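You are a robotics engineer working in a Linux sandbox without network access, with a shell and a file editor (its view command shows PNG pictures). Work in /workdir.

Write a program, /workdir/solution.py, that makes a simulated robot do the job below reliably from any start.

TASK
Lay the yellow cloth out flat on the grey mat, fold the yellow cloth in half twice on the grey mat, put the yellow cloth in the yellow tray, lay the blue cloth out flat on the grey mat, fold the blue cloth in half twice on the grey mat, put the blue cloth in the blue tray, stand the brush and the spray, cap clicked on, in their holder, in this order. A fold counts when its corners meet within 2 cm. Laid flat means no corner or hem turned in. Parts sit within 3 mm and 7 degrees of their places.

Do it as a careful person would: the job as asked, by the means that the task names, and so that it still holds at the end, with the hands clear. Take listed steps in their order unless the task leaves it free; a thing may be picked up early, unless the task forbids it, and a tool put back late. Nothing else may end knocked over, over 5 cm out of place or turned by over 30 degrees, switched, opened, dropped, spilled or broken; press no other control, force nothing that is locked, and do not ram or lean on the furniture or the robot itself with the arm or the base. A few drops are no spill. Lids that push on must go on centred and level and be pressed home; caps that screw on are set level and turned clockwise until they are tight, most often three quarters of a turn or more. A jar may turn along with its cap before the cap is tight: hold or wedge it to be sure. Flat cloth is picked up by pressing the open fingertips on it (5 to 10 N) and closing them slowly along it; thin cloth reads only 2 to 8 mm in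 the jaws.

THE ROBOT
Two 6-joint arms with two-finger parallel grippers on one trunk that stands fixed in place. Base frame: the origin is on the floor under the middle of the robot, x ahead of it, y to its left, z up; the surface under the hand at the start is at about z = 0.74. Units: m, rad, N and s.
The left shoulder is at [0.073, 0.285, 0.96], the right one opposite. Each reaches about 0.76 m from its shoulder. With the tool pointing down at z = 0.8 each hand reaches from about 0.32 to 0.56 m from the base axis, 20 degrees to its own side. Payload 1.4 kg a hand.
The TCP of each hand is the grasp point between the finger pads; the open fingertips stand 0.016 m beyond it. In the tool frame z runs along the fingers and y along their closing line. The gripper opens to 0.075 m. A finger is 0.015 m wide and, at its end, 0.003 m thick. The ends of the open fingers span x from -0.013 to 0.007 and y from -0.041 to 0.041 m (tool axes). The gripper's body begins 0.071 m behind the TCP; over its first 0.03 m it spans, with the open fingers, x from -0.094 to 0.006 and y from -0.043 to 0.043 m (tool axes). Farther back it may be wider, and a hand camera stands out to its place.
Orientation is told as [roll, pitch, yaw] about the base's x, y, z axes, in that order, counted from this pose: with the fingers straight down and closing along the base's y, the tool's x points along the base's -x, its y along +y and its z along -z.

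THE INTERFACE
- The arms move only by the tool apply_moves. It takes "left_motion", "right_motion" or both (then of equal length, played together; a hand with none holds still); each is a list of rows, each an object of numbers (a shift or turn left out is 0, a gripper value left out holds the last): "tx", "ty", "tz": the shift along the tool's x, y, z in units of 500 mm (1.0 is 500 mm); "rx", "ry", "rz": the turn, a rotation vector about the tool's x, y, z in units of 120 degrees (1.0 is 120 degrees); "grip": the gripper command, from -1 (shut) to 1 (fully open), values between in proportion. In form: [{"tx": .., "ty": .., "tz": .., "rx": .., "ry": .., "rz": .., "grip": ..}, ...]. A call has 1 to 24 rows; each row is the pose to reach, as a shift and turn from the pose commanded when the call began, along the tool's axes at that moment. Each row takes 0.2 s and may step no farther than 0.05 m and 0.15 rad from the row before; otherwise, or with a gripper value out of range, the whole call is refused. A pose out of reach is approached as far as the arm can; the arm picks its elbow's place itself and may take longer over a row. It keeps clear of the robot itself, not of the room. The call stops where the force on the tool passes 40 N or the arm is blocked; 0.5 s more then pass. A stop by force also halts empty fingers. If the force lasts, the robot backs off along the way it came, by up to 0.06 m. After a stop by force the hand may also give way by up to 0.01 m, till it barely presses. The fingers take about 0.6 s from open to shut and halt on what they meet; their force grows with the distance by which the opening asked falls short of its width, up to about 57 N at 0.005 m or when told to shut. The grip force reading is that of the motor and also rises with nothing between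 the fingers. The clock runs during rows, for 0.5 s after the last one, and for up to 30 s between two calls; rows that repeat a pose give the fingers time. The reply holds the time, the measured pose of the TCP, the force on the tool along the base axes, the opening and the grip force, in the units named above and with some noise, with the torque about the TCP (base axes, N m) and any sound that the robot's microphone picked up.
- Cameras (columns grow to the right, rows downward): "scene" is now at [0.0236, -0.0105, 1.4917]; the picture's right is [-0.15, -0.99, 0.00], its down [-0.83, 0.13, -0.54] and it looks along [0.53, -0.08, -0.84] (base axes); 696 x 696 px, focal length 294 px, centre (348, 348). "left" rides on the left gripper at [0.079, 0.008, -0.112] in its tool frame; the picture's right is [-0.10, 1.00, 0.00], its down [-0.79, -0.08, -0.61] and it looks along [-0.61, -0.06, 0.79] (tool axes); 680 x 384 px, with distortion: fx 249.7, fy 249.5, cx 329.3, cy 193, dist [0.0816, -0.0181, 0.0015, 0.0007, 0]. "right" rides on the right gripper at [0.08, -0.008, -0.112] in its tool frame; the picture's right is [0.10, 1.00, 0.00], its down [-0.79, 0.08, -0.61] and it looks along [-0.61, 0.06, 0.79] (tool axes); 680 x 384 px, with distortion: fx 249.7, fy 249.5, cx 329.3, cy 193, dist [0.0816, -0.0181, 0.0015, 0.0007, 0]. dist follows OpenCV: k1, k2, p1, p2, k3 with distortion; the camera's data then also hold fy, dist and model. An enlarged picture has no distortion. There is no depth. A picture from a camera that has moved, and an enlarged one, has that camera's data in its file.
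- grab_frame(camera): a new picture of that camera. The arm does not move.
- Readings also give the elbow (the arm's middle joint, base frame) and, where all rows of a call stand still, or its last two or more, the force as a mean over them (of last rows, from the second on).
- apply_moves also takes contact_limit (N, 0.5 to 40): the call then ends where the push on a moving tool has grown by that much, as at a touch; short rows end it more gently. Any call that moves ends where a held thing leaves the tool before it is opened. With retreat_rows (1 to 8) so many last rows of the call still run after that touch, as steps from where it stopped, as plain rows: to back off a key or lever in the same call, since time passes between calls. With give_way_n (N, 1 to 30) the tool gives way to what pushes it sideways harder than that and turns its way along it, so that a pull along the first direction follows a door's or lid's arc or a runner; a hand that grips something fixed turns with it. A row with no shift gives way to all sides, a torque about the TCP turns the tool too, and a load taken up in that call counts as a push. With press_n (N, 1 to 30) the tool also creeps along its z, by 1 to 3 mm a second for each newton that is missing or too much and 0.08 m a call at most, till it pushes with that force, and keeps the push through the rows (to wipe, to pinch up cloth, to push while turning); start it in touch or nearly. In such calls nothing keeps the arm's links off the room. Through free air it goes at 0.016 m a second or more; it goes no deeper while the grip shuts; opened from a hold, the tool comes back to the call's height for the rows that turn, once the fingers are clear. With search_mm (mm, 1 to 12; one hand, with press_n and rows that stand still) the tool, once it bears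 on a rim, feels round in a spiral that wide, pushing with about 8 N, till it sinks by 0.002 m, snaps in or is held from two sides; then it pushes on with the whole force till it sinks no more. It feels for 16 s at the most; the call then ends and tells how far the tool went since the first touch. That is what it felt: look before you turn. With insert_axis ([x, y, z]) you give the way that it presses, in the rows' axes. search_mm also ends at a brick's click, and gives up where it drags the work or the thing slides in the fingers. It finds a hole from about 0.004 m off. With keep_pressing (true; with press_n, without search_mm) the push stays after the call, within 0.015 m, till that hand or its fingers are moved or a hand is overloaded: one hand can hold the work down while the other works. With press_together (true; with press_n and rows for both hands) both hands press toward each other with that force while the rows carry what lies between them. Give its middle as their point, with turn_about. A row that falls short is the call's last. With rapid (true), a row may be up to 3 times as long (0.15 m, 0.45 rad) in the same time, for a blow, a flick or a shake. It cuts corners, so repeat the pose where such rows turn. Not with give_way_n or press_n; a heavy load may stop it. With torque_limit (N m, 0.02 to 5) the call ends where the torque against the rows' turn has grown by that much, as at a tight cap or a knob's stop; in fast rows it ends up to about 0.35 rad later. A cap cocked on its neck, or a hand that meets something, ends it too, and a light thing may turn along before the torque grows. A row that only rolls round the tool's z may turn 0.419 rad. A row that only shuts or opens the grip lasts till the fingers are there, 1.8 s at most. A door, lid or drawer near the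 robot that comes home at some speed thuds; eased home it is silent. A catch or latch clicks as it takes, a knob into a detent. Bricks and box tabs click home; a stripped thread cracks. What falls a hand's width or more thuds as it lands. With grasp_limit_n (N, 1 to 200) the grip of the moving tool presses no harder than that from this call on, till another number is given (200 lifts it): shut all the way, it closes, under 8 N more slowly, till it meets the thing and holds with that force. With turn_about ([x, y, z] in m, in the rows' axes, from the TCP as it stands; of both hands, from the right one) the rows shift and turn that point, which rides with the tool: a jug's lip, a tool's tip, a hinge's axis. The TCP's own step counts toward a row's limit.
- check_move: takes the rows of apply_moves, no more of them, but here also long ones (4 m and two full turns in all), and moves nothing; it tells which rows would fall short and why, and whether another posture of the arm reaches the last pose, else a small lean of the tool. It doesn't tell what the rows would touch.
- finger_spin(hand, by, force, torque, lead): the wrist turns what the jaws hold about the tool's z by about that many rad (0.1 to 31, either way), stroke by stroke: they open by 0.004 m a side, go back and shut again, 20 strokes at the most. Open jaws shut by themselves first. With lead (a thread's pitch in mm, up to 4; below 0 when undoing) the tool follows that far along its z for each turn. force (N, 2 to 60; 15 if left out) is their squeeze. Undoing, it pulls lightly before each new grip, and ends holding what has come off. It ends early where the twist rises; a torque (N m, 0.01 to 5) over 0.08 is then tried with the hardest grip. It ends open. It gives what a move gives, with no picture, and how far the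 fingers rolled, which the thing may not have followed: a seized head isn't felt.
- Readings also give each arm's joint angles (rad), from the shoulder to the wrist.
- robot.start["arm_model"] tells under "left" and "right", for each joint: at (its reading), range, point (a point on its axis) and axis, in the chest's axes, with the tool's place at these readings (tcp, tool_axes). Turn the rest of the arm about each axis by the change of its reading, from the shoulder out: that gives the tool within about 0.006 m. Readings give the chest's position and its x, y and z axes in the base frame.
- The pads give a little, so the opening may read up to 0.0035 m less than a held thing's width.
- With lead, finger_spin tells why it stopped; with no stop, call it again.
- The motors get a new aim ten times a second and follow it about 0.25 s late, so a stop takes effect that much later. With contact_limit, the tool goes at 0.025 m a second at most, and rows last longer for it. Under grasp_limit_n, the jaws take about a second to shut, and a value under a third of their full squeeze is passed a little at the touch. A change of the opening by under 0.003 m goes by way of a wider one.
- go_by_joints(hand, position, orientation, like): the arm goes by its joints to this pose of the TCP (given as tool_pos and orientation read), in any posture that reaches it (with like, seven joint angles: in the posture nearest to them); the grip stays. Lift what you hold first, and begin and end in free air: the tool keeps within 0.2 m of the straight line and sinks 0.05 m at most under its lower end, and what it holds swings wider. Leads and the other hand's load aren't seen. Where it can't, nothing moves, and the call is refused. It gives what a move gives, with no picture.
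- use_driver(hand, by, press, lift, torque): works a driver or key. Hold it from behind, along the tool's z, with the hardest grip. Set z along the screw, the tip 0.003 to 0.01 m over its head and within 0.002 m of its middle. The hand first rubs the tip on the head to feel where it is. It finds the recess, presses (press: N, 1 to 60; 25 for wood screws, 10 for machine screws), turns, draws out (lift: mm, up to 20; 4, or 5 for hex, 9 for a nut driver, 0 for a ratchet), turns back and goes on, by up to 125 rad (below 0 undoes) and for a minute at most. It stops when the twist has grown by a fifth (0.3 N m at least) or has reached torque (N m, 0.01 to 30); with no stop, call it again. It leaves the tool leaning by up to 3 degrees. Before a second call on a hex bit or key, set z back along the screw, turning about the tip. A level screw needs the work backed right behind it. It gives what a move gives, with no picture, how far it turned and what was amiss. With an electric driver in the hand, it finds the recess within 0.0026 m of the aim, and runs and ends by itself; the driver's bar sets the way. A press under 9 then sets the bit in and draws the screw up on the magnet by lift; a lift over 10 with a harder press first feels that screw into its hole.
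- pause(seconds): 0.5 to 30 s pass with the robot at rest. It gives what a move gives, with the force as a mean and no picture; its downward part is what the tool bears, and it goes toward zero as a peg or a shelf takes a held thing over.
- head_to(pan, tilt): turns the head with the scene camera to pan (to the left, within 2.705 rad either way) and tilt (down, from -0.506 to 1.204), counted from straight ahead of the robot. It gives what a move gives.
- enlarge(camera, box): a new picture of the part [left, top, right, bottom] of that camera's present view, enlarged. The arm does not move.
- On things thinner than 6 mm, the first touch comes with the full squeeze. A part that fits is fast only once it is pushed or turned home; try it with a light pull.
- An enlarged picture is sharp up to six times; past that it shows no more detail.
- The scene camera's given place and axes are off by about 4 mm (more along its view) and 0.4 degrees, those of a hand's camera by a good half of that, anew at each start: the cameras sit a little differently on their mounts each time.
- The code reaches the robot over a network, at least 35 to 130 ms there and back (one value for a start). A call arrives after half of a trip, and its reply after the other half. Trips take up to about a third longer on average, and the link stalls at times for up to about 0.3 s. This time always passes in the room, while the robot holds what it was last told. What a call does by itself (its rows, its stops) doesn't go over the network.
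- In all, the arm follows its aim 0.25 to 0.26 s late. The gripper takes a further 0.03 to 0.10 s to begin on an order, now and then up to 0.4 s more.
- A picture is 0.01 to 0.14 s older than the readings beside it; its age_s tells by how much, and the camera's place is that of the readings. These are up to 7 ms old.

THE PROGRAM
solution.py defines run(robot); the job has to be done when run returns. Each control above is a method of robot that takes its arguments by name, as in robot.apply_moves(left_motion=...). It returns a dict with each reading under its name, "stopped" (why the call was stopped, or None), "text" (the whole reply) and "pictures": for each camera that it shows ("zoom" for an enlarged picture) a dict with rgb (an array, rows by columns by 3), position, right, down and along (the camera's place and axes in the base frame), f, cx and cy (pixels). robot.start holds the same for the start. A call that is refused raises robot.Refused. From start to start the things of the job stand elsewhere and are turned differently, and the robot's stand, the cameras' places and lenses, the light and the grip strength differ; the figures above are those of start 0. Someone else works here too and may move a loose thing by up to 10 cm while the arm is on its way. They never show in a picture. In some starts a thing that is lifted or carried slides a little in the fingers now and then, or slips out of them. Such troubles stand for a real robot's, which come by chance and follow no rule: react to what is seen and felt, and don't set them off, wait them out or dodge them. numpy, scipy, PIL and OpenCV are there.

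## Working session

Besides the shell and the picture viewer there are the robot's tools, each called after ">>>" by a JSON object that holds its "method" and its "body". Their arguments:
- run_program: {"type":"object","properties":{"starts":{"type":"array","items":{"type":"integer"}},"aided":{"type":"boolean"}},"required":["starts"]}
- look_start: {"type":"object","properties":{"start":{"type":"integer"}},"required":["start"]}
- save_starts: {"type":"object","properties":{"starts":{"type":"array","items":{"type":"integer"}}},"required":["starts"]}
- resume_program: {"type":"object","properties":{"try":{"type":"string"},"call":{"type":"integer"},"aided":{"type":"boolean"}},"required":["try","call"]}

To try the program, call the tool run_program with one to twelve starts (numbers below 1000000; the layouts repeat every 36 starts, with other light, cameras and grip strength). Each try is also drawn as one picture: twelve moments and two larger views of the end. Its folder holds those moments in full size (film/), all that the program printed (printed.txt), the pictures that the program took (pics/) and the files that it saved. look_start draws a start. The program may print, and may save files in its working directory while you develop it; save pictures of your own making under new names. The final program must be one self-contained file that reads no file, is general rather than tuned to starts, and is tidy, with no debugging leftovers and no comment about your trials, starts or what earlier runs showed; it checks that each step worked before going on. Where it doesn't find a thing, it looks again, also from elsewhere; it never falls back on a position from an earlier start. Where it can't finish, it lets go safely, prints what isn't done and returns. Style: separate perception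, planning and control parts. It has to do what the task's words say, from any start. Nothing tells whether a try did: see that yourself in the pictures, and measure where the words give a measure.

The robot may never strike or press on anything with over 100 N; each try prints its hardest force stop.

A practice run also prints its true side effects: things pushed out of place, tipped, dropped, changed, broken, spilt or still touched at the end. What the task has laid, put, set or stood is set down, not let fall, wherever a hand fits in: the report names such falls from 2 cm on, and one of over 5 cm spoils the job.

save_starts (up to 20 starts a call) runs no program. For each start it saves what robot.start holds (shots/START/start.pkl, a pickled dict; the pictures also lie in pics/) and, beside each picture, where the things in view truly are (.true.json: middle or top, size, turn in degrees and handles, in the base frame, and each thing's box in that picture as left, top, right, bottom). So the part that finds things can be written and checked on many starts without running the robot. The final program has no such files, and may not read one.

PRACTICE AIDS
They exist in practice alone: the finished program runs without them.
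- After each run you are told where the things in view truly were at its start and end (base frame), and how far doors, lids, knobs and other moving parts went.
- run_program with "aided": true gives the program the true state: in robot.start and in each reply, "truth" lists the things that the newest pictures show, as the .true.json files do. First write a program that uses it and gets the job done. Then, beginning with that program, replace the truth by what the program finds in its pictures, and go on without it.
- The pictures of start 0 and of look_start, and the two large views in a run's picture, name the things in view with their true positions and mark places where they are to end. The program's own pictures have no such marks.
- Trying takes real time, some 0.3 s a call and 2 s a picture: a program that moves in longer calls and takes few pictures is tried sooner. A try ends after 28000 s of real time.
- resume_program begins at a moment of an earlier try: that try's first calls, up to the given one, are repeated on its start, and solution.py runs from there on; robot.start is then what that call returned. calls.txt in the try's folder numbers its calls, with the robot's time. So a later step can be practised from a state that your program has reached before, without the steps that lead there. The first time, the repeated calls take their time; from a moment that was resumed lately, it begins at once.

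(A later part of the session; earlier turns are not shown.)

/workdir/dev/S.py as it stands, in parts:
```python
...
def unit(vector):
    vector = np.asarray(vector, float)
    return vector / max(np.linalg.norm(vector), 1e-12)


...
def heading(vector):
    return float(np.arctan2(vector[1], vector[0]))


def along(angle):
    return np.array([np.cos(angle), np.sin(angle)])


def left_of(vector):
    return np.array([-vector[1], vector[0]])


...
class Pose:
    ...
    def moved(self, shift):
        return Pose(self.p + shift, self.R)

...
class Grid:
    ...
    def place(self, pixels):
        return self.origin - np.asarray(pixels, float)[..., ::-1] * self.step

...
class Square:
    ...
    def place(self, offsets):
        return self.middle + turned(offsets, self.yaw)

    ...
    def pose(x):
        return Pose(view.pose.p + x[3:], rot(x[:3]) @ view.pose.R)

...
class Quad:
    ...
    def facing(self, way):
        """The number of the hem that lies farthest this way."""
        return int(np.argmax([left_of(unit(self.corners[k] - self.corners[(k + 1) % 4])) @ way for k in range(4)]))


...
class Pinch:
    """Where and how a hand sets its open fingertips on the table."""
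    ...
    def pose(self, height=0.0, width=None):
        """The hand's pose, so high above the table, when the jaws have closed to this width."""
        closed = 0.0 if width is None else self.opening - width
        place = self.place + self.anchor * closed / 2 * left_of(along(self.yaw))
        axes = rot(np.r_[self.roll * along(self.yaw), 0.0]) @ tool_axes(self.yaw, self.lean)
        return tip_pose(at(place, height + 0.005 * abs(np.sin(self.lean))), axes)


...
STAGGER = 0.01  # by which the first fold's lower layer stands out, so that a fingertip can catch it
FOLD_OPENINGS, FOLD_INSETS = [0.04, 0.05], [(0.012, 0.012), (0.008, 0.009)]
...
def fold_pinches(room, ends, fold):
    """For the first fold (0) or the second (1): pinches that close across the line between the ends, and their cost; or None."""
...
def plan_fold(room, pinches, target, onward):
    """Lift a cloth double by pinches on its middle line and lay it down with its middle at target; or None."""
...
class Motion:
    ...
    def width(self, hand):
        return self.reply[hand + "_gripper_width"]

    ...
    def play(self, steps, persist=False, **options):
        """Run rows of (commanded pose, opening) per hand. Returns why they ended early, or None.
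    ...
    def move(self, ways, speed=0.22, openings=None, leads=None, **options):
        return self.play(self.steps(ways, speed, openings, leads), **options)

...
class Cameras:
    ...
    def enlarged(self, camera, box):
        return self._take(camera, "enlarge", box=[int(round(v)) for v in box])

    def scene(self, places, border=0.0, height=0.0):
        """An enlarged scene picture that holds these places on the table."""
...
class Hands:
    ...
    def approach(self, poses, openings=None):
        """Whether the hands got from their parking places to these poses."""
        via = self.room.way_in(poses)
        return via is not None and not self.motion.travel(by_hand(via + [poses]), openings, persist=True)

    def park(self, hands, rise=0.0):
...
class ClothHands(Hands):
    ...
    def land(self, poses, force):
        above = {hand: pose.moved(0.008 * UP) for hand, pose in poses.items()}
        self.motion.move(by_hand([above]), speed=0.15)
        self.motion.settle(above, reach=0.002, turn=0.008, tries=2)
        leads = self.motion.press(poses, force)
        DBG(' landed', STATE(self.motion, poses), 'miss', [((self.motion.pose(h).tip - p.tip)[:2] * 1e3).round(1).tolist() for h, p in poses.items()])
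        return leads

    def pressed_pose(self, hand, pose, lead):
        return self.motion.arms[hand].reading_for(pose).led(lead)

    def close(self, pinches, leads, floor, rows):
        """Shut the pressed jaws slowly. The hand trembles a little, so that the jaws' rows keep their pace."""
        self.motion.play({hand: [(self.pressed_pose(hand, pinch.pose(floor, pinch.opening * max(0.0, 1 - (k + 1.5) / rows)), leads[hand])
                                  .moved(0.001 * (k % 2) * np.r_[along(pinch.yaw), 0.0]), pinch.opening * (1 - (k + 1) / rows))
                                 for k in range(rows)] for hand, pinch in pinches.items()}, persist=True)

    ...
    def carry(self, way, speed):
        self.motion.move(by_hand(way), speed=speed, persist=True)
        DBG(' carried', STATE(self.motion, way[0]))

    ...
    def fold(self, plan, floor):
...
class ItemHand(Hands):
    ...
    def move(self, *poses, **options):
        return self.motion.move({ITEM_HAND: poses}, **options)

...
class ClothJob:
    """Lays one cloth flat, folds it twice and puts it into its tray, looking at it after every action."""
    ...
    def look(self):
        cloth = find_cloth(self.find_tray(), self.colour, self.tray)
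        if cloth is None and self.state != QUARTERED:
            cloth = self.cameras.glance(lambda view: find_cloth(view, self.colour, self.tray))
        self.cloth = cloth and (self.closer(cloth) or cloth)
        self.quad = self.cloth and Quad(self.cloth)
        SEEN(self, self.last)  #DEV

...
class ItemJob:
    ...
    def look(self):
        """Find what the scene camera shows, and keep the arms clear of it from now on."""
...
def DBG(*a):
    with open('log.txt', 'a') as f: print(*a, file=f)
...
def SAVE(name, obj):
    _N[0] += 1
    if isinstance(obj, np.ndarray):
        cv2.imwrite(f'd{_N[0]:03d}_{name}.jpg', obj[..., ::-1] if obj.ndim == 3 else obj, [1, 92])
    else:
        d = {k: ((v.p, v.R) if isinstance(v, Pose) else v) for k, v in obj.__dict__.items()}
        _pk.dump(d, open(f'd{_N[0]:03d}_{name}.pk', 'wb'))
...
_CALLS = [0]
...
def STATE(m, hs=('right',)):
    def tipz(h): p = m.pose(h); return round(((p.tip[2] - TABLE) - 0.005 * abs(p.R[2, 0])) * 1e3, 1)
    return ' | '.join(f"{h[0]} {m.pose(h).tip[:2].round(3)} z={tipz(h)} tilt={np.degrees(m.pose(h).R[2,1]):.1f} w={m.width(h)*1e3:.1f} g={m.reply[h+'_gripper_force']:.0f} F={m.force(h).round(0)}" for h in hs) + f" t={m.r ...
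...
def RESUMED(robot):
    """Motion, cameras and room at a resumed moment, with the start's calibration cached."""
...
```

```bash
cd /workdir && cat src/70_clothhands.py src/80_clothjob.py dev/dbg.py
```

```text
# ----------------------------------------------------------------------------
# Control: pinching, carrying and smoothing cloth
# ----------------------------------------------------------------------------

class ClothHands(Hands):
    """Carries out the plans for a cloth. Each ends with the hands parked, and tells whether the cloth was handled."""

    EMPTY = 0.0005  # the most that jaws read which have shut on nothing
    SWEEP, TOP = 0.014, 0.02

    def __init__(self, motion, cameras, room, undisturbed):
        super().__init__(motion, cameras, room)
        self.undisturbed = undisturbed

    def reach(self, pinches):
        """Whether the hands have got above these pinches, with the cloth still lying as it was seen."""
        return self.approach({hand: pinch.pose(0.04) for hand, pinch in pinches.items()},
                             {hand: pinch.opening for hand, pinch in pinches.items()}) and self.undisturbed()

    def land(self, poses, force):
        above = {hand: pose.moved(0.008 * UP) for hand, pose in poses.items()}
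        self.motion.move(by_hand([above]), speed=0.15)
        self.motion.settle(above, reach=0.002, turn=0.008, tries=2)
        leads = self.motion.press(poses, force)
        DBG(' landed', STATE(self.motion, poses), 'miss', [((self.motion.pose(h).tip - p.tip)[:2] * 1e3).round(1).tolist() for h, p in poses.items()])
        return leads

    def pressed_pose(self, hand, pose, lead):
        return self.motion.arms[hand].reading_for(pose).led(lead)

    def close(self, pinches, leads, floor, rows):
        """Shut the pressed jaws slowly. The hand trembles a little, so that the jaws' rows keep their pace."""
        self.motion.play({hand: [(self.pressed_pose(hand, pinch.pose(floor, pinch.opening * max(0.0, 1 - (k + 1.5) / rows)), leads[hand])
                                  .moved(0.001 * (k % 2) * np.r_[along(pinch.yaw), 0.0]), pinch.opening * (1 - (k + 1) / rows))
                                 for k in range(rows)] for hand, pinch in pinches.items()}, persist=True)

    def pinch(self, pinches, floor=0.001, force=8.0, rows=8):
        """Whether each hand has got hold of the cloth."""
        empty = dict(pinches) if self.reach(pinches) else None
        for more in (0.0, 3.0, 6.0) if empty else ():
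            leads = self.land({hand: pinch.pose(floor) for hand, pinch in empty.items()}, force + more)
            SNAP(self, empty, 'landed')
            self.close(empty, leads, floor, rows)
            DBG(' closed', STATE(self.motion, empty))
            SNAP(self, empty, 'closed')
            empty = {hand: pinch for hand, pinch in empty.items() if self.motion.width(hand) < self.EMPTY}
            if not empty:
                return True
            self.motion.move({hand: [pinch.pose(0.02)] for hand, pinch in empty.items()},
                             openings={hand: pinch.opening for hand, pinch in empty.items()}, speed=0.1)
        self.motion.grip({hand: pinch.opening for hand, pinch in pinches.items()})
        return False

    def carry(self, way, speed):
        self.motion.move(by_hand(way), speed=speed, persist=True)
        DBG(' carried', STATE(self.motion, way[0]))

    def spread(self, pinches, onward):
        """Set the held hem down, sweeping back so that it points outward, and open the jaws along the table."""
        motion, ahead, back = self.motion, np.r_[onward, 0.0], self.SWEEP + 0.009
        down = {hand: pinch.pose(0.001, 0.0).moved(-back * ahead) for hand, pinch in pinches.items()}
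        top = {hand: pose.moved(self.TOP * UP + self.SWEEP * ahead) for hand, pose in down.items()}
        self.carry([{hand: pose.moved(0.006 * UP) for hand, pose in top.items()}], 0.12)
        motion.settle(top, reach=0.003, turn=0.015, tries=2)
        SNAP(self, pinches, 'top')
        low = {hand: pose.moved(0.004 * UP) for hand, pose in down.items()}
        motion.move({hand: [pose.moved(-0.006 * ahead)] for hand, pose in low.items()}, speed=0.05, persist=True,
                    leads={hand: Pose(motion.lead(hand).p * UP, motion.lead(hand).R) for hand in pinches})
        motion.settle(low, reach=0.005, turn=0.012, tries=1)
        leads = {hand: Pose(lead.p + ahead * (0.005 - lead.p @ ahead), lead.R) for hand, lead in motion.press(down, 3.5).items()}
        DBG(' pressed', STATE(motion, pinches))
        motion.play({hand: [(self.pressed_pose(hand, pinch.pose(0.001, pinch.opening * np.clip((k - 1) / 8, 0, 1)), leads[hand])
                             .moved(-back * ahead * max(0.0, 1 - (k + 1) / 4)), pinch.opening * np.clip((k - 2) / 8, 0, 1))
                            for k in range(11)] for hand, pinch in pinches.items()}, persist=True)
        DBG(' spread', STATE(motion, pinches))
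        SNAP(self, pinches, 'spread')

    def hang(self, plan):
        held = self.pinch(plan.pinches)
        if held:
            self.carry(plan.way, 0.18)
            gap = min(plan.gap + 0.004, norm(self.motion.pose("left").tip - self.motion.pose("right").tip) - 0.002)
            DBG(' gap', round(gap, 3), round(plan.gap, 3))
            AIR(self)
            way, pinches = plan_laying(self.room, plan, gap) or plan_laying(self.room, plan, plan.gap)
            self.carry(way, 0.16)
            self.spread(pinches, plan.onward)
        self.park(plan.pinches, 0.05)
        return held

    def drag(self, plan, speed=0.15, floor=0.001):
        held = self.pinch(plan.pinches, floor)
        if held:
            self.carry(plan.way, speed)
            self.motion.settle(plan.way[-1], reach=0.004, turn=0.05, tries=1)
            SNAP(self, plan.pinches, 'down')
            self.motion.grip(dict.fromkeys(plan.pinches, 0.025))
        self.park(plan.pinches, 0.05)
        return held

    def fold(self, plan, floor):
        held = self.pinch(plan.pinches, floor, rows=10)
        if held:
            self.carry(plan.way[:2], 0.11)  #DEV
            SNAP(self, plan.pinches, 'lifted')
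            AIR(self)
            self.carry(plan.way[2:-1], 0.11)
            self.motion.settle(plan.way[-2], reach=0.004, turn=0.05, tries=1)
            SNAP(self, plan.pinches, 'down')
            self.motion.grip(dict.fromkeys(plan.pinches, 0.018))
            self.motion.move(by_hand(plan.way[-1:]), speed=0.06, leads={hand: self.motion.lead(hand) for hand in HANDS}, persist=True)
            SNAP(self, plan.pinches, 'free')
        self.park(plan.pinches, 0.05)
        return held

    def slide(self, plan, force=4.0):
        motion, reached = self.motion, self.reach(plan.pinches)
        if reached:
            poses = {hand: pinch.pose(0.001) for hand, pinch in plan.pinches.items()}
            self.land(poses, force)
            rows, count = {}, 4 + int(max(map(norm, plan.shifts.values())) / 0.008)
            for hand, pose in poses.items():
                arm, shift, start = motion.arms[hand], np.r_[plan.shifts[hand], 0.0], motion.command[hand]
                end = arm.overcoming(arm.reading_for(pose), arm.reading_for(pose.moved(shift)))
                end = end.led(arm.give(pose, force * (0.8 * unit(shift) - UP) - 2 * UP)) if shift.any() else start
                rows[hand] = [(start.towards(end, min(1.0, (k + 1) / count)), 0.0) for k in range(count + 1)]
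            motion.play(rows, persist=True)
            DBG(' slid', STATE(motion, poses), [((motion.pose(h).tip - p.tip)[:2] * 1e3).round().tolist() for h, p in poses.items()], [(d * 1e3).round().tolist() for d in plan.shifts.values()])
            motion.move({hand: [motion.pose(hand).moved(0.012 * UP)] for hand in poses}, speed=0.1, persist=True)
        self.park(plan.pinches, 0.04)
        return reached


# ----------------------------------------------------------------------------
# The job: one cloth
# ----------------------------------------------------------------------------

LOOSE, FLAT, HALVED, QUARTERED, STOWED = range(5)


class ClothJob:
    """Lays one cloth flat, folds it twice and puts it into its tray, looking at it after every action."""

    ACTIONS = 45
    STATES = ("is not laid flat", "is not folded", "is folded only once", "is not in its tray")

    def __init__(self, motion, cameras, room, colour, side):
        self.cameras, self.room, self.colour, self.side = cameras, room, colour, side
        self.hands = ClothHands(motion, cameras, room, self.undisturbed)
        self.tray = self.cloth = self.quad = None
        self.state = LOOSE
        self.spine = self.crease = None  # the directions in which the first and the second fold lie
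        self.last = "heap"
        self.held_hems, self.drawn_corners, self.smoothed = [], [], {}

    def find_tray(self):
        """An overview of the mat and the tray, in which the tray has been found."""
        view = self.cameras.scene(self.room.mat.place([[-0.22, -0.2 * self.side], [0.26, 0.45 * self.side]]))
        if not (self.tray and tray_is_at(view, self.colour, self.tray)):
            self.tray = find_tray(view, self.colour) or self.cameras.glance(lambda other: find_tray(other, self.colour))
            if not self.tray:
                raise Failed(f"the {self.colour} tray was not found")
            self.room.things[self.colour + " tray"] = rim_balls(self.tray)
        return view

    def closer(self, cloth):
        return find_cloth(self.cameras.scene(cloth.outline[::10], 0.02, 0.02), self.colour, self.tray)

    def look(self):
        cloth = find_cloth(self.find_tray(), self.colour, self.tray)
        if cloth is None and self.state != QUARTERED:
            cloth = self.cameras.glance(lambda view: find_cloth(view, self.colour, self.tray))
        self.cloth = cloth and (self.closer(cloth) or cloth)
        self.quad = self.cloth and Quad(self.cloth)
        SEEN(self, self.last)  #DEV

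    def undisturbed(self):
        now = find_cloth(self.cameras.scene(self.cloth.outline[::10], 0.06), self.colour, self.tray)
        DBG(' undisturbed', now is None or self.cloth.holds(now))
        return now is None or self.cloth.holds(now)

    def assess(self):
        """How far the job has got: a step on from before, as far as before, or back at the start."""
        cloth, quad, half = self.cloth, self.quad, CLOTH_SIDE / 2
        if cloth is None:
            if self.state != QUARTERED:
                raise Failed(f"the {self.colour} cloth was not found")
            SAVE('tray', self.cameras.scene(self.tray.middle, 0.11))
            return STOWED
        if self.state >= HALVED and self.crease is not None and is_folded(cloth, quad, self.crease, half + STAGGER / 2, half):
            return QUARTERED
        if self.state >= FLAT and self.spine is not None and is_folded(cloth, quad, self.spine, CLOTH_SIDE, half + STAGGER / 2):
            return HALVED
        return FLAT if is_flat(cloth, quad) and overhang(self.room.mat, cloth.outline) < 0.002 else LOOSE

    def smooth(self):
        """Draw a pleat out, or the flat cloth onto the mat, unless that has been in vain. Returns whether it is tried."""
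        cloth, quad = self.cloth, self.quad
        planners = [plan_shift] if is_flat(cloth, quad) else [plan_stretch] * int(quad.lengths.min() < 0.243) + [plan_corner_pull]
        for planner in planners:
            areas = self.smoothed.setdefault(planner, [])
            worth = len(areas) < 2 if planner is plan_shift else not areas or len(areas) < 3 and cloth.area > areas[-1] + 0.0008
            plan = worth and planner(self.room, cloth, quad)
            if plan:
                self.last = planner.__name__[5:]  #DEV
                if self.hands.slide(plan):
                    areas.append(cloth.area)
                return True
        return False

    def hang(self):
        """Hang the cloth by its likeliest hem, rather another than the last times. Returns whether there was a way to."""
        def repeats(hem):
            return self.held_hems[1] if self.held_hems and norm(hem.ends.mean(0) - self.held_hems[0]) < 0.06 else 0

        best = None
        for score, hem in sorted(((hem.score - 0.6 * repeats(hem), hem) for hem in self.cloth.hems()), key=lambda pair: -pair[0])[:5]:
            if score < -0.6 or best and -3 * score > best[0]:
                break
            cost, plan = plan_hang(self.room, self.cloth, hem) or (np.inf, None)
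            DBG(' hem', hem.ends.round(3).tolist(), round(score, 2), round(cost, 2), plan and (plan.onward[0], plan.ramp))
            if plan and (best is None or cost - 3 * score < best[0]):
                best = cost - 3 * score, plan, hem
        if best:
            _, plan, hem = best
            self.last, self.smoothed = "laid", {}
            if self.hands.hang(plan):
                self.held_hems = plan.end + plan.onward * (CLOTH_SIDE / 2 - 0.075), repeats(hem) + 1
        return bool(best)

    def drag(self):
        """Draw the cloth onto the mat by a corner; lift it high if that was the last thing tried."""
        things = [balls[0, :2] for name, balls in self.room.things.items() if name in (BRUSH.name, SPRAY.name, CAP.name)]
        heights = [0.27, DRAG_HEIGHT] if len(self.drawn_corners) % 4 == 2 else [DRAG_HEIGHT]
        plan = next(filter(None, (plan_opening_drag(self.room, self.cloth, things, height, self.drawn_corners[-2:])
                                  for height in heights)), None)
        if plan is None:
            raise Failed(f"the hands have no way to the {self.colour} cloth")
        (hand, pinch), = plan.pinches.items()
        DBG(' drag', hand, pinch.place.round(3), plan.way[-1][hand].tip.round(3), len(plan.way))
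        self.drawn_corners += [pinch.place, plan.way[-1][hand].tip[:2]]
        self.last, self.held_hems, self.smoothed = "dragged", [], {}
        self.hands.drag(plan)

    def flatten(self):
        self.spine = self.crease = None
        near = norm(self.cloth.middle - self.room.mat.middle) < 0.17
        smoothing = is_spread(self.cloth, self.quad) and overhang(self.room.mat, self.cloth.outline) < 0.04
        if not (near and (smoothing and self.smooth() or self.hang())):
            self.drag()

    def halve(self):
        plan = plan_first_fold(self.room, self.quad, self.side)
        if not plan:
            return self.flatten()
        DBG(' fold1', np.degrees(heading(plan.onward)).round(), {h: (p.place.round(3).tolist(), round(float(p.lean), 1)) for h, p in plan.pinches.items()})
        self.last, self.spine, self.held_hems = "fold1", plan.onward, []
        self.hands.fold(plan, 0.001)

    def quarter(self):
        k = self.quad.facing(self.spine)
        spine, hem = self.quad.midpoints[[k, k - 2]]
        plan = plan_second_fold(self.room, spine, hem, self.side)
        if not plan:
            return self.flatten()
        DBG(' fold2', np.degrees(heading(plan.onward)).round(), {h: (p.place.round(3).tolist(), round(float(p.lean), 1)) for h, p in plan.pinches.items()})
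        self.last, self.crease = "fold2", plan.onward
        if self.hands.fold(plan, 0.002):
            self.spine = left_of(plan.onward) * np.sign(spine[1] - hem[1])

    def stow(self):
        k = int(np.argmax(self.quad.corners @ (self.spine + self.crease)))
        inward = self.quad.inward(k)
        corner = self.cloth.outline[(self.cloth.outline @ inward).argmin()]
        plan = plan_stow(self.room, "left" if self.side > 0 else "right", corner, inward, self.tray)
        if not plan:
            return self.flatten()
        self.last = "stowed"
        SAVE('empty', self.cameras.scene(self.tray.middle, 0.11))
        self.hands.drag(plan, 0.1, 0.003)

    def do(self):
        for _ in range(self.ACTIONS):
            self.look()
            self.state = self.assess()
            DBG('STATE', self.state)
            if self.state == STOWED:
                return
            DEV_HOOK(self)  #DEV
            (self.flatten, self.halve, self.quarter, self.stow)[self.state]()
        raise Failed(f"the {self.colour} cloth {self.STATES[self.state]}")

import pickle as _pk, time as _time, os as _os
np.set_printoptions(precision=4, suppress=True, linewidth=200)
_T0 = _time.time()
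def DBG(*a):
    with open('log.txt', 'a') as f: print(*a, file=f)
_N = [0]
def SAVE(name, obj):
    _N[0] += 1
    if isinstance(obj, np.ndarray):
        cv2.imwrite(f'd{_N[0]:03d}_{name}.jpg', obj[..., ::-1] if obj.ndim == 3 else obj, [1, 92])
    else:
        d = {k: ((v.p, v.R) if isinstance(v, Pose) else v) for k, v in obj.__dict__.items()}
        _pk.dump(d, open(f'd{_N[0]:03d}_{name}.pk', 'wb'))
def LOAD(f):
    v = View.__new__(View); d = _pk.load(open(f, 'rb'))
    v.__dict__.update({k: (Pose(*x) if isinstance(x, tuple) else x) for k, x in d.items()}); return v
_call = Motion.call
_CALLS = [0]
def _logged(self, name, **k):
    t0 = self.reply['time_s']; r = _call(self, name, **k); _CALLS[0] += 1
    n = len(k.get('left_motion', k.get('right_motion', [])))
    with open('texts.txt', 'a') as f: print(f'#{_CALLS[0]} {name} rows={n} dt={r.get("time_s", t0) - t0:.1f}', ' | '.join(l for l in r['text'].split('\n') if not any(w in l for w in ('elbow', 'chest', 'torque:', 'head pan', 'orientation'))) if name == 'apply_moves' else '', file=f)
    cut = r.get('stopped') or next((key + ' ' + str(r[key]) for key in r if 'out of reach' in key), None)
    extra = [l for l in r['text'].split('\n') if ('sound' in l or 'leant' in l or 'heard' in l)]
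    if cut or extra: DBG('   !', _CALLS[0], name, cut, extra)
    if 'truth' in r: self.truth = {**getattr(self, 'truth', {}), **{t['name']: t for t in r['truth']}}
    return r
Motion.call = _logged
def NOW(m): return f"[#{_CALLS[0]} t={m.reply['time_s']} real={_time.time()-_T0:.0f}]"
def DRAW(cloth, marks=(), scale=2):
    im = cv2.resize(cloth.top, None, fx=scale, fy=scale, interpolation=cv2.INTER_CUBIC)
    P = lambda p: tuple(int(v) for v in np.round((cloth.grid.pixel(p) + 0.5) * scale - 0.5))
    for c in cloth.corners:
        col = (255, 0, 0) if c.quality > 0.3 else (255, 255, 255)
        cv2.circle(im, P(c.place), 4, col, 1)
        cv2.putText(im, f'{c.quality:.2f}', P(c.place + 0.012 * c.inward), 0, 0.5, col, 1)
    for p in marks: cv2.drawMarker(im, P(p), (255, 0, 255), 1, 12, 2)
    cv2.putText(im, f'A={cloth.area*1e4:.0f}', (2, im.shape[0] - 5), 0, 0.6, (0, 255, 0), 1)
    n = max(im.shape[:2] + (330 * scale,)); out = np.zeros((n, n, 3), np.uint8); out[:im.shape[0], :im.shape[1]] = im
    return out
def STATE(m, hs=('right',)):
    def tipz(h): p = m.pose(h); return round(((p.tip[2] - TABLE) - 0.005 * abs(p.R[2, 0])) * 1e3, 1)
    return ' | '.join(f"{h[0]} {m.pose(h).tip[:2].round(3)} z={tipz(h)} tilt={np.degrees(m.pose(h).R[2,1]):.1f} w={m.width(h)*1e3:.1f} g={m.reply[h+'_gripper_force']:.0f} F={m.force(h).round(0)}" for h in hs) + f" t={m.reply['time_s']} #{_CALLS[0]}"
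_NAMES = {'brush': 'dust brush', 'spray': 'screen spray', 'cap': 'spray cap'}
def TRUTH(hand, b):
    T = getattr(hand.motion, 'truth', {}); t = T.get(_NAMES[b.kind.name])
    if not t or 'grey mat' not in T: return (b.foot - [0, 0, TABLE]).round(4).tolist()
    c = np.array(t['centre']) + np.r_[hand.room.mat.middle - T['grey mat']['top'][:2], 0]
    return f"err{((b.foot + b.axis * t['size'][2] / 2 - c) * 1e3).round(1).tolist()} tilt{t.get('tilt')}"
def SIGHT(hand, view, body, seen, tag='sight'):
    im = view.rgb.copy()
    for b, col in ((body, (0, 255, 0)), (seen, (255, 0, 255))):
        for p in view.project(silhouette(b.kind, b.foot, b.axis, view.pose.p)) if b else (): cv2.circle(im, tuple(np.round(np.clip(p, -9, 999)).astype(int).tolist()), 2, col, -1)
    SAVE(f'{tag}_{body.kind.name}', im); SAVE(f'{tag}_{body.kind.name}', view)
    DBG(' ', tag, body.kind.name, 'expected', TRUTH(hand, body), 'seen', seen and (((seen.foot - body.foot) * 1e3).round(1).tolist(), TRUTH(hand, seen), round(float(likeness(view, item_mask(view, body.kind.colour), body.kind, seen.foot, seen.axis)), 2)))

PHOTOS = {'keep': (), 'air': False}
def SNAP(hands, hs, label):
    if label not in PHOTOS['keep']: return
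    ims = []
    for h in hs:
        im = cv2.resize(hands.cameras.enlarged(h, [235, 75, 435, 188]).rgb, (400, 226), interpolation=cv2.INTER_AREA); im = np.clip(im.astype(np.float32) ** 0.8 * 3.3, 0, 255).astype(np.uint8)
        cv2.putText(im, f'{h[0]} {label} w={hands.motion.width(h)*1e3:.1f}', (3, 216), 0, 0.55, (255, 0, 255), 2); ims.append(im)
    SAVE('snap_' + label, np.vstack(ims))
def AIR(hands):
    if PHOTOS['air']: SAVE('air', hands.cameras.scene([hands.motion.pose(h).tip[:2] for h in HANDS], 0.05, 0.10).rgb)
def SEEN(job, name):
    cl, q = job.cloth, job.quad
    if cl is None: DBG('SEEN', name, None); return
    SAVE(name, cl.view); SAVE(name, DRAW(cl, q.corners))
    tips = [round(max((c.square for c in cl.corners if norm(c.place - k) < 0.016), default=0.0), 1) for k in q.corners]
    DBG('SEEN', job.colour, name, f'd{_N[0]:03d} A={cl.area*1e4:.0f} len', (q.lengths * 1e3).round().astype(int).tolist(), 'cgap', (q.corner_gaps * 1e3).round().astype(int).tolist(), 'hgap', int(q.hem_gaps.max() * 1e3), 'tips', tips, 'over', round(overhang(job.room.mat, cl.outline) * 1e3), NOW(job.hands.motion))
def RESUMED(robot):
    """Motion, cameras and room at a resumed moment, with the start's calibration cached."""
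    no = int(_os.getcwd().split('start')[-1].split('_')[0]); m = Motion(robot); c = Cameras(m); f = f'/workdir/cal/{no}.pk'
    if m.reply['time_s'] > 1:
        for h in HANDS: m.adrift[h] = True; m.resume_command(h)
    if _os.path.exists(f):
        d = _pk.load(open(f, 'rb')); c.head = d['head']; c.correction = Pose(*d['corr']); mat = Square(*d['mat'])
        for h in HANDS: m.arms[h].errors = d[h]
        m.move({h: [parking_pose(h)] for h in HANDS})
        m.call('head_to', pan=c.head[0], tilt=c.head[1]); c.whole('scene')
    else:
        mat = set_up(m, c); d = dict(head=c.head, corr=(c.correction.p, c.correction.R), mat=(mat.middle, mat.yaw), **{h: m.arms[h].errors for h in HANDS})
        _pk.dump(d, open('cal.pk', 'wb'))
    DBG(_os.getcwd(), mat, NOW(m))
    return m, c, Room(m.arms, mat)
def FILM(hands, label, hs=HANDS, box=(170, 0, 510, 192)):
    ims = []
    for h in hs:
        im = cv2.resize(hands.cameras.enlarged(h, box).rgb, (510, 288), interpolation=cv2.INTER_AREA); im = np.clip(im.astype(np.float32) ** 0.8 * 3.3, 0, 255).astype(np.uint8)[::-1, ::-1].copy()
        cv2.putText(im, f'{h[0]} {label} z={(hands.motion.pose(h).tip[2]-TABLE)*1e3:.0f} w={hands.motion.width(h)*1e3:.1f}', (3, 280), 0, 0.6, (255, 0, 255), 2); ims.append(im)
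    SAVE('film_' + label, np.vstack(ims))
```

```bash
cd /workdir && cat dev/e15.py dev/e13.py dev/e12.py; cat build.py; ls runs | tail -8; cat dev/mo.py
```

```text
def DEV_HOOK(job): pass
def zoom(H, h, label, box=(270, 95, 400, 168)):
    im = cv2.resize(H.cameras.enlarged(h, box).rgb, (390, 219), interpolation=cv2.INTER_AREA); im = np.clip(im.astype(np.float32) ** 0.8 * 3.3, 0, 255).astype(np.uint8)[::-1, ::-1].copy()
    cv2.putText(im, f'{h[0]} {label} w={H.motion.width(h)*1e3:.1f}', (3, 212), 0, 0.5, (255, 0, 255), 1); return im
def run(robot):
    try:
        m, c, room = RESUMED(robot)
        job = ClothJob(m, c, room, 'yellow', 1); job.look(); H = job.hands; q = job.quad
        DBG(m.truth['yellow cloth'], q.corners)
        k = q.facing(np.array([0.0, 1.0])); ends = q.midpoints[[k, k - 2]]; line = unit(ends[0] - ends[1]); ahead = -left_of(line)
        first = True
        for openings, off in (((0.03, 0.05), 0.0), ((0.04, 0.04), 0.009), ((0.06, 0.075), 0.0), ((0.05, 0.03), 0.009)):
            pinches = {h: Pinch(ends[j] - SIDE[h] * 0.012 * line + off * ahead, heading(-SIDE[h] * line), 0.35, openings[j]) for j, h in enumerate(HANDS)}
            if first: H.reach(pinches); first = False
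            else: m.move({h: [p.pose(0.02)] for h, p in pinches.items()}, openings={h: p.opening for h, p in pinches.items()})
            leads = H.land({h: p.pose(0.001) for h, p in pinches.items()}, 8.0); ims = {h: [] for h in HANDS}
            def to(a, b, n):
                m.play({h: [(H.pressed_pose(h, p.pose(0.001), leads[h]).moved(0.001 * (j % 2) * np.r_[along(p.yaw), 0.0]), p.opening * (a + (b - a) * (j + 1) / n)) for j in range(n)] for h, p in pinches.items()}, persist=True)
            for a, b in ((1, 0.7), (0.7, 0.35), (0.35, 0.0)):
                to(a, b, 3)
                for h in HANDS: ims[h].append(zoom(H, h, f'{pinches[h].opening*1e3:.0f} off {off*1e3:.0f}'))
            DBG(' closed', STATE(m, HANDS))
            H.carry([{h: p.pose(0.018) for h, p in pinches.items()}], 0.1)
            for h in HANDS: ims[h].append(zoom(H, h, 'lifted'))
            leads = H.land({h: p.pose(0.001) for h, p in pinches.items()}, 4.0)
            m.play({h: [(H.pressed_pose(h, p.pose(0.001), leads[h]).moved(0.001 * (j % 2) * np.r_[along(p.yaw), 0.0]), 0.075 * (j + 1) / 8) for j in range(8)] for h, p in pinches.items()}, persist=True)
            for h in HANDS: ims[h].append(zoom(H, h, 'reopened', (235, 75, 435, 188)))
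            m.move({h: [p.pose(0.02)] for h, p in pinches.items()})
            SAVE('pinch', np.vstack([np.hstack(ims[h]) for h in HANDS]))
        H.park(HANDS, 0.05); job.look()
    except Exception:
        import traceback; DBG(traceback.format_exc())
def DEV_HOOK(job): pass
def filmed_fold(self, plan, floor):
    held = self.pinch(plan.pinches, floor, rows=10)
    if held:
        FILM(self, 'closed')
        self.carry(plan.way[:2], 0.11); FILM(self, 'lifted')
        self.carry(plan.way[2:4], 0.11); FILM(self, 'start'); PHOTOS['air'] = True; AIR(self)
        for k in range(4, len(plan.way) - 1):
            self.carry(plan.way[k:k + 1], 0.11); FILM(self, f's{k}')
        self.motion.settle(plan.way[-2], reach=0.004, turn=0.05, tries=1)
        self.motion.grip(dict.fromkeys(plan.pinches, 0.018)); FILM(self, 'open')
        self.motion.move(by_hand(plan.way[-1:]), speed=0.06, leads={hand: self.motion.lead(hand) for hand in HANDS}, persist=True); FILM(self, 'free')
    self.park(plan.pinches, 0.05)
    return held
ClothHands.fold = filmed_fold
def run(robot):
    try:
        m, c, room = RESUMED(robot)
        job = ClothJob(m, c, room, 'yellow', 1); job.look(); DBG('assess', job.assess())
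        job.halve(); job.look()
    except Exception:
        import traceback; DBG(traceback.format_exc())
LIMIT = 400
def DEV_HOOK(job):
    t = job.hands.motion.reply['time_s']
    if job.state == LOOSE and t > LIMIT - 110 and job.cloth.area > 0.058 and job.last[:4] != 'fold': job.state = FLAT; DBG('FORCED flat')
    if job.state == LOOSE and job.last == 'fold1' and job.cloth.area < 0.036 and job.quad.hem_gaps.max() < 0.012: job.state = HALVED; DBG('FORCED halved')
    if job.state == LOOSE and job.last == 'fold2': job.state = QUARTERED; DBG('FORCED quartered')
    if t > LIMIT - 50 * (job.state == LOOSE): raise Failed('time')
    PHOTOS['keep'] = {LOOSE: ('top', 'spread'), FLAT: (), HALVED: ('landed', 'closed', 'lifted', 'down', 'free'), QUARTERED: ('closed', 'down')}[job.state]; PHOTOS['air'] = job.state != FLAT
def run(robot):
    global STAGGER
    try:
        no = int(_os.getcwd().split('start')[-1]); col, STAGGER, FOLD_OPENINGS[1] = LANES[no]
        m = Motion(robot); c = Cameras(m); mat = set_up(m, c); room = Room(m.arms, mat); DBG(mat, LANES[no], NOW(m)); c.whole('scene')
        jobs = {cc: ClothJob(m, c, room, cc, s) for cc, s in (('yellow', 1), ('blue', -1))}
        for j in jobs.values(): j.find_tray()
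        ItemJob(m, c, room).look()
        jobs[col].do(); DBG('DONE', NOW(m))
        if m.reply['time_s'] < LIMIT - 140: jobs['blue' if col == 'yellow' else 'yellow'].do(); DBG('DONE', NOW(m))
    except Failed as e: DBG('FAILED', e)
    except Exception:
        import traceback; DBG(traceback.format_exc())
LANES = {0: ('yellow', 0.01, 0.045), 2: ('yellow', 0.01, 0.06), 5: ('yellow', 0.012, 0.045), 6: ('yellow', 0.008, 0.05), 9: ('yellow', 0.01, 0.05), 12: ('yellow', 0.0, 0.075), 15: ('yellow', 0.01, 0.04),
         1: ('blue', 0.01, 0.05), 4: ('blue', 0.01, 0.04), 24: ('blue', 0.012, 0.06), 13: ('blue', 0.01, 0.045), 7: ('blue', 0.008, 0.045)}
"""build.py [experiment.py] | build.py final : concatenates src/ into solution.py (and dev/S.py for offline use)."""
import glob,sys,re
src=''.join(open(f).read() for f in sorted(glob.glob('/workdir/src/*.py')))
dbg=open('/workdir/dev/dbg.py').read()
open('/workdir/dev/S.py','w').write(src+dbg)
if len(sys.argv)>1 and sys.argv[1]=='final':
    out=''.join(l for l in src.splitlines(True) if not re.match(r'\s*(DBG|SAVE|SNAP|AIR|SIGHT)\(',l) and '#DEV' not in l).rstrip()+'\n'
else:
    out=src+dbg+''.join(open(f).read() for f in sys.argv[1:])
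compile(out,'solution.py','exec')
open('/workdir/solution.py','w').write(out)
024_start6
024_start7
024_start9
025_start0
026_start0
026_start7
027_start0
028_start0
"""mo.py cols width files... -> /tmp/a.png (rows as high as their highest picture)"""
import sys
from PIL import Image,ImageDraw
cols,w=int(sys.argv[1]),int(sys.argv[2]); ims=[]
for f in sys.argv[3:]:
    i=Image.open(f).convert('RGB'); i=i.resize((w,int(i.size[1]*w/i.size[0])),Image.LANCZOS); p=f.split('/'); ImageDraw.Draw(i).text((2,1),p[-2].replace('start','')+' '+p[-1][1:-4],fill=(255,80,255)); ims.append(i)
rows=[ims[k:k+cols] for k in range(0,len(ims),cols)]; H=[max(i.size[1] for i in r) for r in rows]
W=Image.new('RGB',(w*min(cols,len(ims)),sum(H)))
for r,row in enumerate(rows):
    for c,i in enumerate(row): W.paste(i,(c*w,sum(H[:r])))
W.save('/tmp/a.png')
```

```bash
cd /workdir && cat > dev/e16.py <<'EOF'
def DEV_HOOK(job): pass
def zoom(H, h, label, box=(215, 60, 455, 196)):
    im = cv2.resize(H.cameras.enlarged(h, box).rgb, (480, 272), interpolation=cv2.INTER_AREA); im = np.clip(im.astype(np.float32) ** 0.8 * 3.3, 0, 255).astype(np.uint8)[::-1, ::-1].copy()
    cv2.putText(im, f'{h[0]} {label} w={H.motion.width(h)*1e3:.1f}', (3, 264), 0, 0.6, (255, 0, 255), 2); return im
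def run(robot):
    global STAGGER
    try:
        m, c, room = RESUMED(robot)
        job = ClothJob(m, c, room, 'yellow', 1); job.look(); H = job.hands; q = job.quad
        FOLD_OPENINGS[0] = 0.05
        k = q.facing(np.array([0.0, 1.0])); ends = q.midpoints[[k, k - 2]]
        pair = fold_pinches(room, ends, 0)
        plan = next(filter(None, (plan_fold(room, pair[1], room.mat.place([x, -0.01]), along(0.0)) for x in (0.02, 0.0, 0.04, -0.02))))
        job.last = 'fold1'; H.fold(plan, 0.001); job.look(); DBG('CALL', _CALLS[0]); q = job.quad
        k = q.facing(np.array([-1.0, 0.0])); a, b = q.corners[k], q.corners[(k + 1) % 4]; inward = left_of(unit(b - a))
        for h, share, force, opening in (('left', 0.25, 6, 0.05), ('right', 0.75, 14, 0.05), ('left', 0.3, 22, 0.05), ('right', 0.7, 10, 0.075)):
            p = Pinch(a + share * (b - a) + 0.025 * inward, heading(inward), 0.15, opening); pinches = {h: p}
            H.approach({h: p.pose(0.04)}, {h: opening})
            leads = H.land({h: p.pose(0.002)}, force); H.close(pinches, leads, 0.002, 10); DBG(' closed', STATE(m, [h]))
            ims = [zoom(H, h, f'F{force} o{opening*1e3:.0f}')]
            H.carry([{h: p.pose(0.04)}], 0.1); ims.append(zoom(H, h, 'lifted'))
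            ims.append(cv2.resize(c.scene(p.place, 0.07, 0.03).rgb, (272, 272), interpolation=cv2.INTER_AREA))
            leads = H.land({h: p.pose(0.002)}, 4.0)
            m.play({h: [(H.pressed_pose(h, p.pose(0.002), leads[h]).moved(0.001 * (j % 2) * np.r_[along(p.yaw), 0.0]), opening * (j + 1) / 8) for j in range(8)]}, persist=True)
            m.move({h: [p.pose(0.03)]}); ims.append(zoom(H, h, 'released'))
            SAVE('test', np.hstack(ims)); H.park([h], 0.03)
        job.look()
    except Exception:
        import traceback; DBG(traceback.format_exc())
EOF
python3 build.py dev/e16.py
```

```text
(no output)
```

>>> {"method": "resume_program", "body": {"try": "024_start0", "call": 123}}

```text
start 0: the program ran to its end; ended at 281 s after 88 calls; force stops 0; side effects: none; picture: runs/029_start0/film.png
truly, at the start (base frame, m): yellow cloth middle [0.34, 0.263, 0.753]; grey mat top [0.433, 0.01, 0.74], turned -90.0 degrees; yellow tray top [0.573, 0.282, 0.744], turned -90.0 degrees; blue cloth middle [0.4, -0.291, 0.752]; blue tray top [0.573, -0.262, 0.744], turned -90.0 degrees; screen spray middle [0.371, -0.538, 0.786], turned -27.0 degrees; dust brush middle [0.495, -0.501, 0.787], turned 123.0 degrees; spray cap middle [0.325, -0.314, 0.754], turned 64.0 degrees; parcel box right front ear middle [0.297, -0.701, 0.741], turned to -0.0 degrees (shut 90.0, open 0.0); parcel box inner wall middle [0.418, -0.648, 0.741], turned to -0.0 degrees (shut 90.0, open 0.0); mended phone middle [0.468, -0.565, 0.748], turned -174.0 degrees; parcel box wall top middle [0.418, -0.675, 0.741], turned to -0.0 degrees (shut 90.0, open 0.0); parcel box front wall middle [0.418, -0.703, 0.741], turned to -0.0 degrees (shut 90.0, open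 0.0); parcel box right side middle [0.297, -0.793, 0.741], turned to 0.0 degrees (shut 90.0, open 0.0); parcel box middle [0.418, -0.793, 0.741], turned -180.0 degrees
truly, at the end (base frame, m): yellow cloth middle [0.425, -0.008, 0.745]; grey mat top [0.433, 0.01, 0.74], turned -90.0 degrees; yellow tray top [0.573, 0.282, 0.744], turned -90.0 degrees; blue cloth middle [0.4, -0.291, 0.752]; blue tray top [0.573, -0.262, 0.744], turned -90.0 degrees; screen spray middle [0.371, -0.538, 0.786], turned -27.0 degrees; dust brush middle [0.495, -0.501, 0.787], turned 123.0 degrees; spray cap middle [0.325, -0.314, 0.754], turned 64.0 degrees
truly, parts that move: parcel box right front ear turns from 90 (shut) to 0 (open) degrees: -0 at the start, -0 to -0 on the way, -0 at the end; parcel box inner wall turns from 90 (shut) to 0 (open) degrees: -0 at the start, -0 to -0 on the way, -0 at the end; parcel box wall top turns from 90 (shut) to 0 (open) degrees: -0 at the start, -0 to -0 on the way, -0 at the end; parcel box front wall turns from 90 (shut) to 0 (open) degrees: -0 at the start, -0 to -0 on the way, -0 at the end; parcel box right side turns from 90 (shut) to 0 (open) degrees: 0 at the start, 0 to 0 on the way, 0 at the end
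```

```bash
cd /workdir; d=$(ls -d runs/* | tail -1); cat $d/log.txt; ls $d | head -30; python3 dev/mo.py 1 1700 $d/d*_test.jpg
```

```text
/workdir/runs/029_start0 Square(middle=array([0.4346, 0.0114]), yaw=0.0) [#5 t=161.7 real=6]
SEEN yellow heap d002 A=628 len [252, 254, 242, 255] cgap [14, 3, 2, 1] hgap 6 tips [0.0, 1.0, 1.0, 0.9] over -31 [#7 t=161.7 real=9]
 undisturbed True
 landed l [0.432 0.117] z=-0.3 tilt=-0.0 w=49.6 g=0 F=[ 2.  0. 10.] | r [ 0.434 -0.114] z=0.9 tilt=0.4 w=49.8 g=0 F=[-5. -2. 12.] t=167.9 #11 miss [[-0.0, 0.5], [-2.3, -0.5]]
 closed l [0.432 0.117] z=-0.3 tilt=-0.2 w=2.1 g=9 F=[-2.  2. 11.] | r [ 0.438 -0.112] z=0.8 tilt=-0.0 w=2.0 g=11 F=[-1. -1. 12.] t=170.7 #12
 carried l [0.431 0.119] z=121.3 tilt=-0.8 w=2.1 g=8 F=[-3. -0. -4.] | r [ 0.436 -0.114] z=120.9 tilt=0.5 w=2.0 g=12 F=[ 5.  2. -2.] t=172.9 #13
 carried l [0.493 0.118] z=4.2 tilt=0.2 w=2.1 g=8 F=[-9.  4.  1.] | r [ 0.492 -0.115] z=5.3 tilt=-0.5 w=2.0 g=11 F=[-10.  -3.   2.] t=178.0 #14
SEEN yellow fold1 d004 A=331 len [132, 255, 126, 267] cgap [3, 1, 9, 8] hgap 9 tips [1.0, 1.0, 0.8, 0.2] over -33 [#20 t=189.1 real=92]
CALL 20
 landed l [0.415 0.075] z=0.9 tilt=0.1 w=50.2 g=0 F=[ 3. -0.  9.] t=195.2 #24 miss [[-0.1, 0.3]]
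 closed l [0.415 0.076] z=0.6 tilt=0.2 w=2.4 g=6 F=[-1.  1.  9.] t=202.6 #25
 carried l [0.415 0.076] z=37.2 tilt=0.1 w=2.3 g=6 F=[-1.  1. -2.] t=204.1 #27
 landed l [0.415 0.075] z=1.3 tilt=0.0 w=2.3 g=6 F=[-1.  1.  6.] t=206.5 #31 miss [[-0.5, 0.2]]
 landed r [ 0.407 -0.06 ] z=0.8 tilt=-0.3 w=50.1 g=0 F=[-2. -2. 14.] t=224.8 #41 miss [[-1.7, -1.1]]
 closed r [ 0.406 -0.06 ] z=0.7 tilt=0.1 w=1.8 g=57 F=[ 2.  2. 14.] t=228.0 #42
 carried r [ 0.408 -0.059] z=37.8 tilt=-0.2 w=1.8 g=57 F=[-4. -2. -3.] t=229.7 #44
 landed r [ 0.408 -0.059] z=1.6 tilt=0.0 w=1.8 g=57 F=[-3. -2.  7.] t=232.1 #48 miss [[-0.1, -0.6]]
 landed l [0.411 0.063] z=-3.4 tilt=0.4 w=50.4 g=0 F=[ 2. -0. 25.] t=244.3 #56 miss [[-3.4, 1.6]]
 closed l [0.41  0.062] z=-3.5 tilt=0.4 w=2.8 g=11 F=[ 1. -0. 25.] t=247.2 #57
 carried l [0.414 0.063] z=36.0 tilt=0.1 w=2.7 g=10 F=[ 4. -2. -3.] t=249.3 #59
 landed l [0.414 0.062] z=1.0 tilt=0.2 w=2.7 g=9 F=[-4.  3.  5.] t=252.5 #64 miss [[-0.8, 0.7]]
 landed r [ 0.407 -0.047] z=0.9 tilt=-0.3 w=75.0 g=0 F=[-3. -2. 14.] t=264.5 #72 miss [[-1.7, -2.0]]
 closed r [ 0.408 -0.045] z=0.8 tilt=-0.2 w=5.4 g=9 F=[-2. -2. 13.] t=267.3 #73
 carried r [ 0.407 -0.046] z=38.3 tilt=-0.2 w=3.1 g=57 F=[ 1.  0. -2.] t=269.0 #75
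 landed r [ 0.408 -0.046] z=2.9 tilt=-0.2 w=3.1 g=57 F=[-2. -1.  4.] t=273.2 #81 miss [[-0.6, -0.4]]
SEEN yellow fold1 d010 A=294 len [113, 253, 135, 230] cgap [0, 11, 22, 3] hgap 18 tips [0.0, 0.2, 0.0, 0.2] over -21 [#88 t=280.2 real=384]
calls.txt
d001_heap.pk
d002_heap.jpg
d003_fold1.pk
d004_fold1.jpg
d005_test.jpg
d006_test.jpg
d007_test.jpg
d008_test.jpg
d009_fold1.pk
d010_fold1.jpg
film
film.png
log.txt
pics
printed.txt
solution.py
texts.txt
```

View /tmp/a.png

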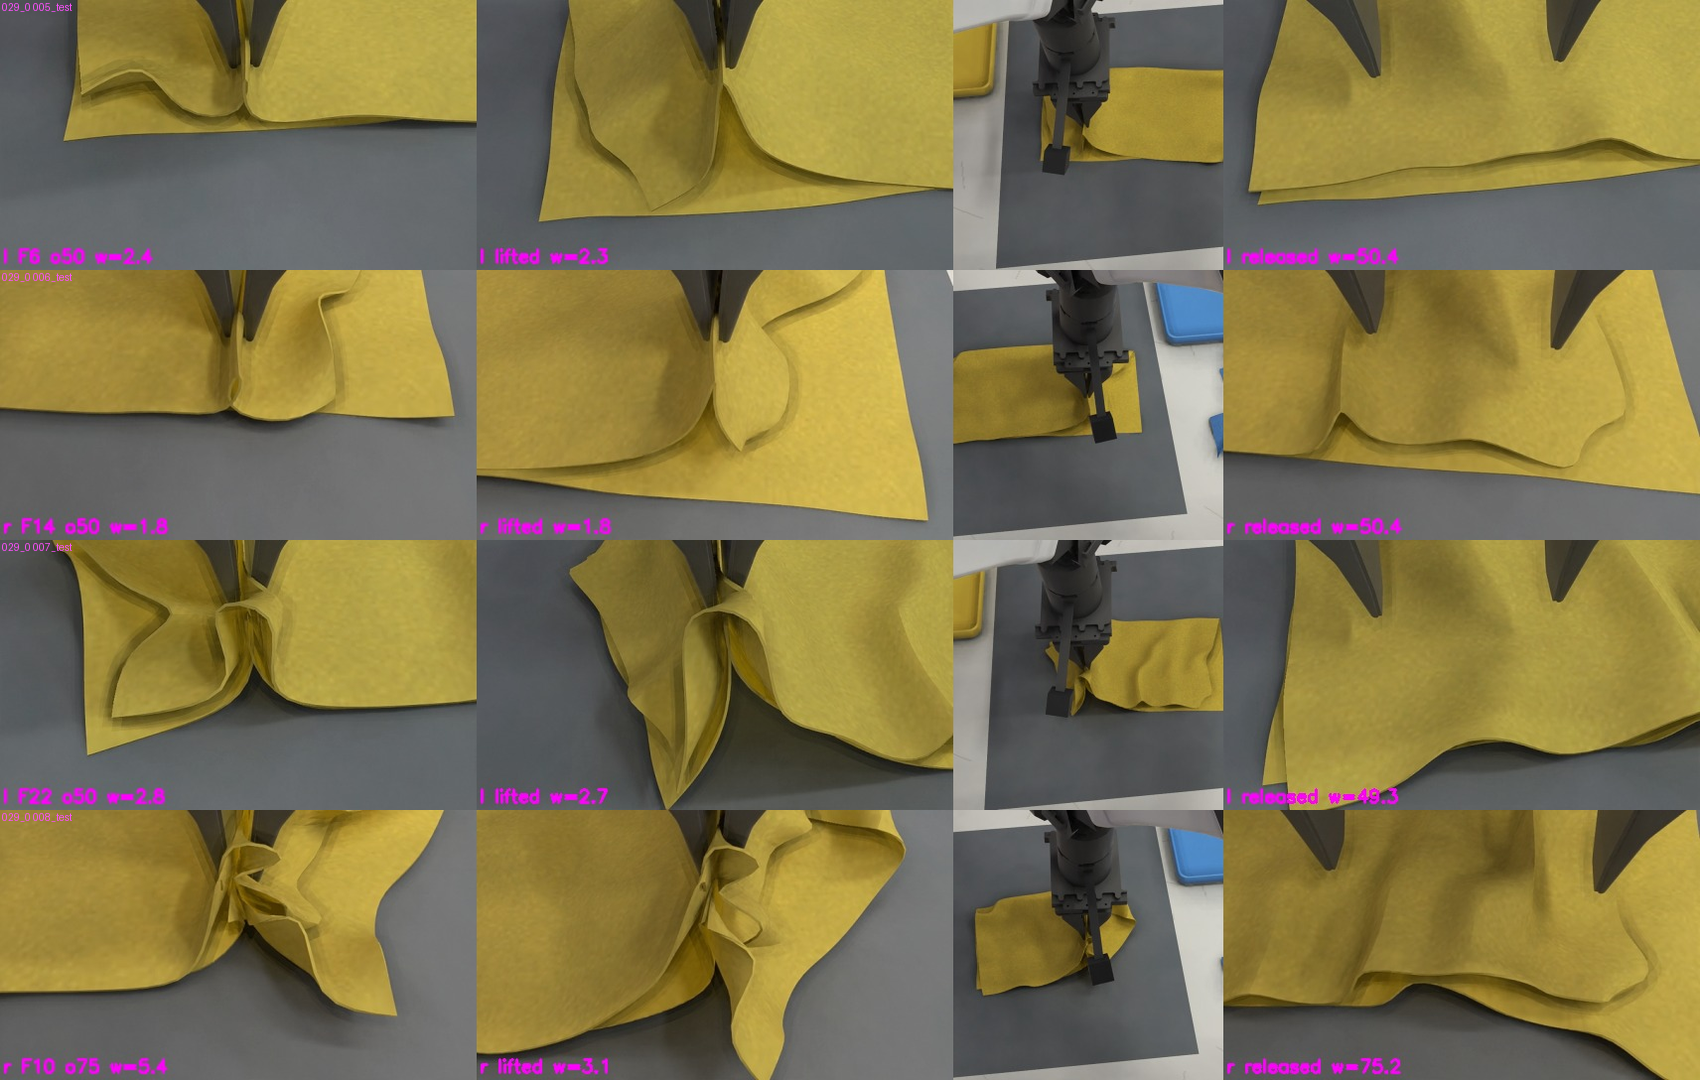

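```bash
cd /workdir && cat dev/seq.py; python3 dev/seq.py /tmp/a.png 024 0,2,5,6,9,12,15,1,4,24,13,7 '(heap|dragged|laid|stretch|corner_pull|shift|fold1|fold2|stowed)' 150 14; python3 -c "
from PIL import Image; print(Image.open('/tmp/a.png').size)"
```

```text
"""seq.py out run starts pattern width maxcols: one row per start."""
import sys,glob,re
from PIL import Image,ImageDraw
out,run,starts,pat,w,mc=sys.argv[1:7]; w=int(w); mc=int(mc); rows=[]
for s in starts.split(','):
    fs=[f for f in sorted(glob.glob(f'/workdir/runs/{run}_start{s}/d*.jpg')) if re.search(pat,f.split('/')[-1])]
    rows+=[(s,fs[k:k+mc]) for k in range(0,len(fs),mc)]
W=Image.new('RGB',(w*max(len(f) for _,f in rows),w*len(rows)))
for r,(s,fs) in enumerate(rows):
    for c,f in enumerate(fs):
        i=Image.open(f).convert('RGB'); k=w/max(i.size); i=i.resize((int(i.size[0]*k),int(i.size[1]*k)),Image.LANCZOS); ImageDraw.Draw(i).text((2,1),s+' '+f.split('/')[-1][1:-4],fill=(255,80,255)); W.paste(i,(c*w,r*w))
W.save(out)
(2100, 2400)
```

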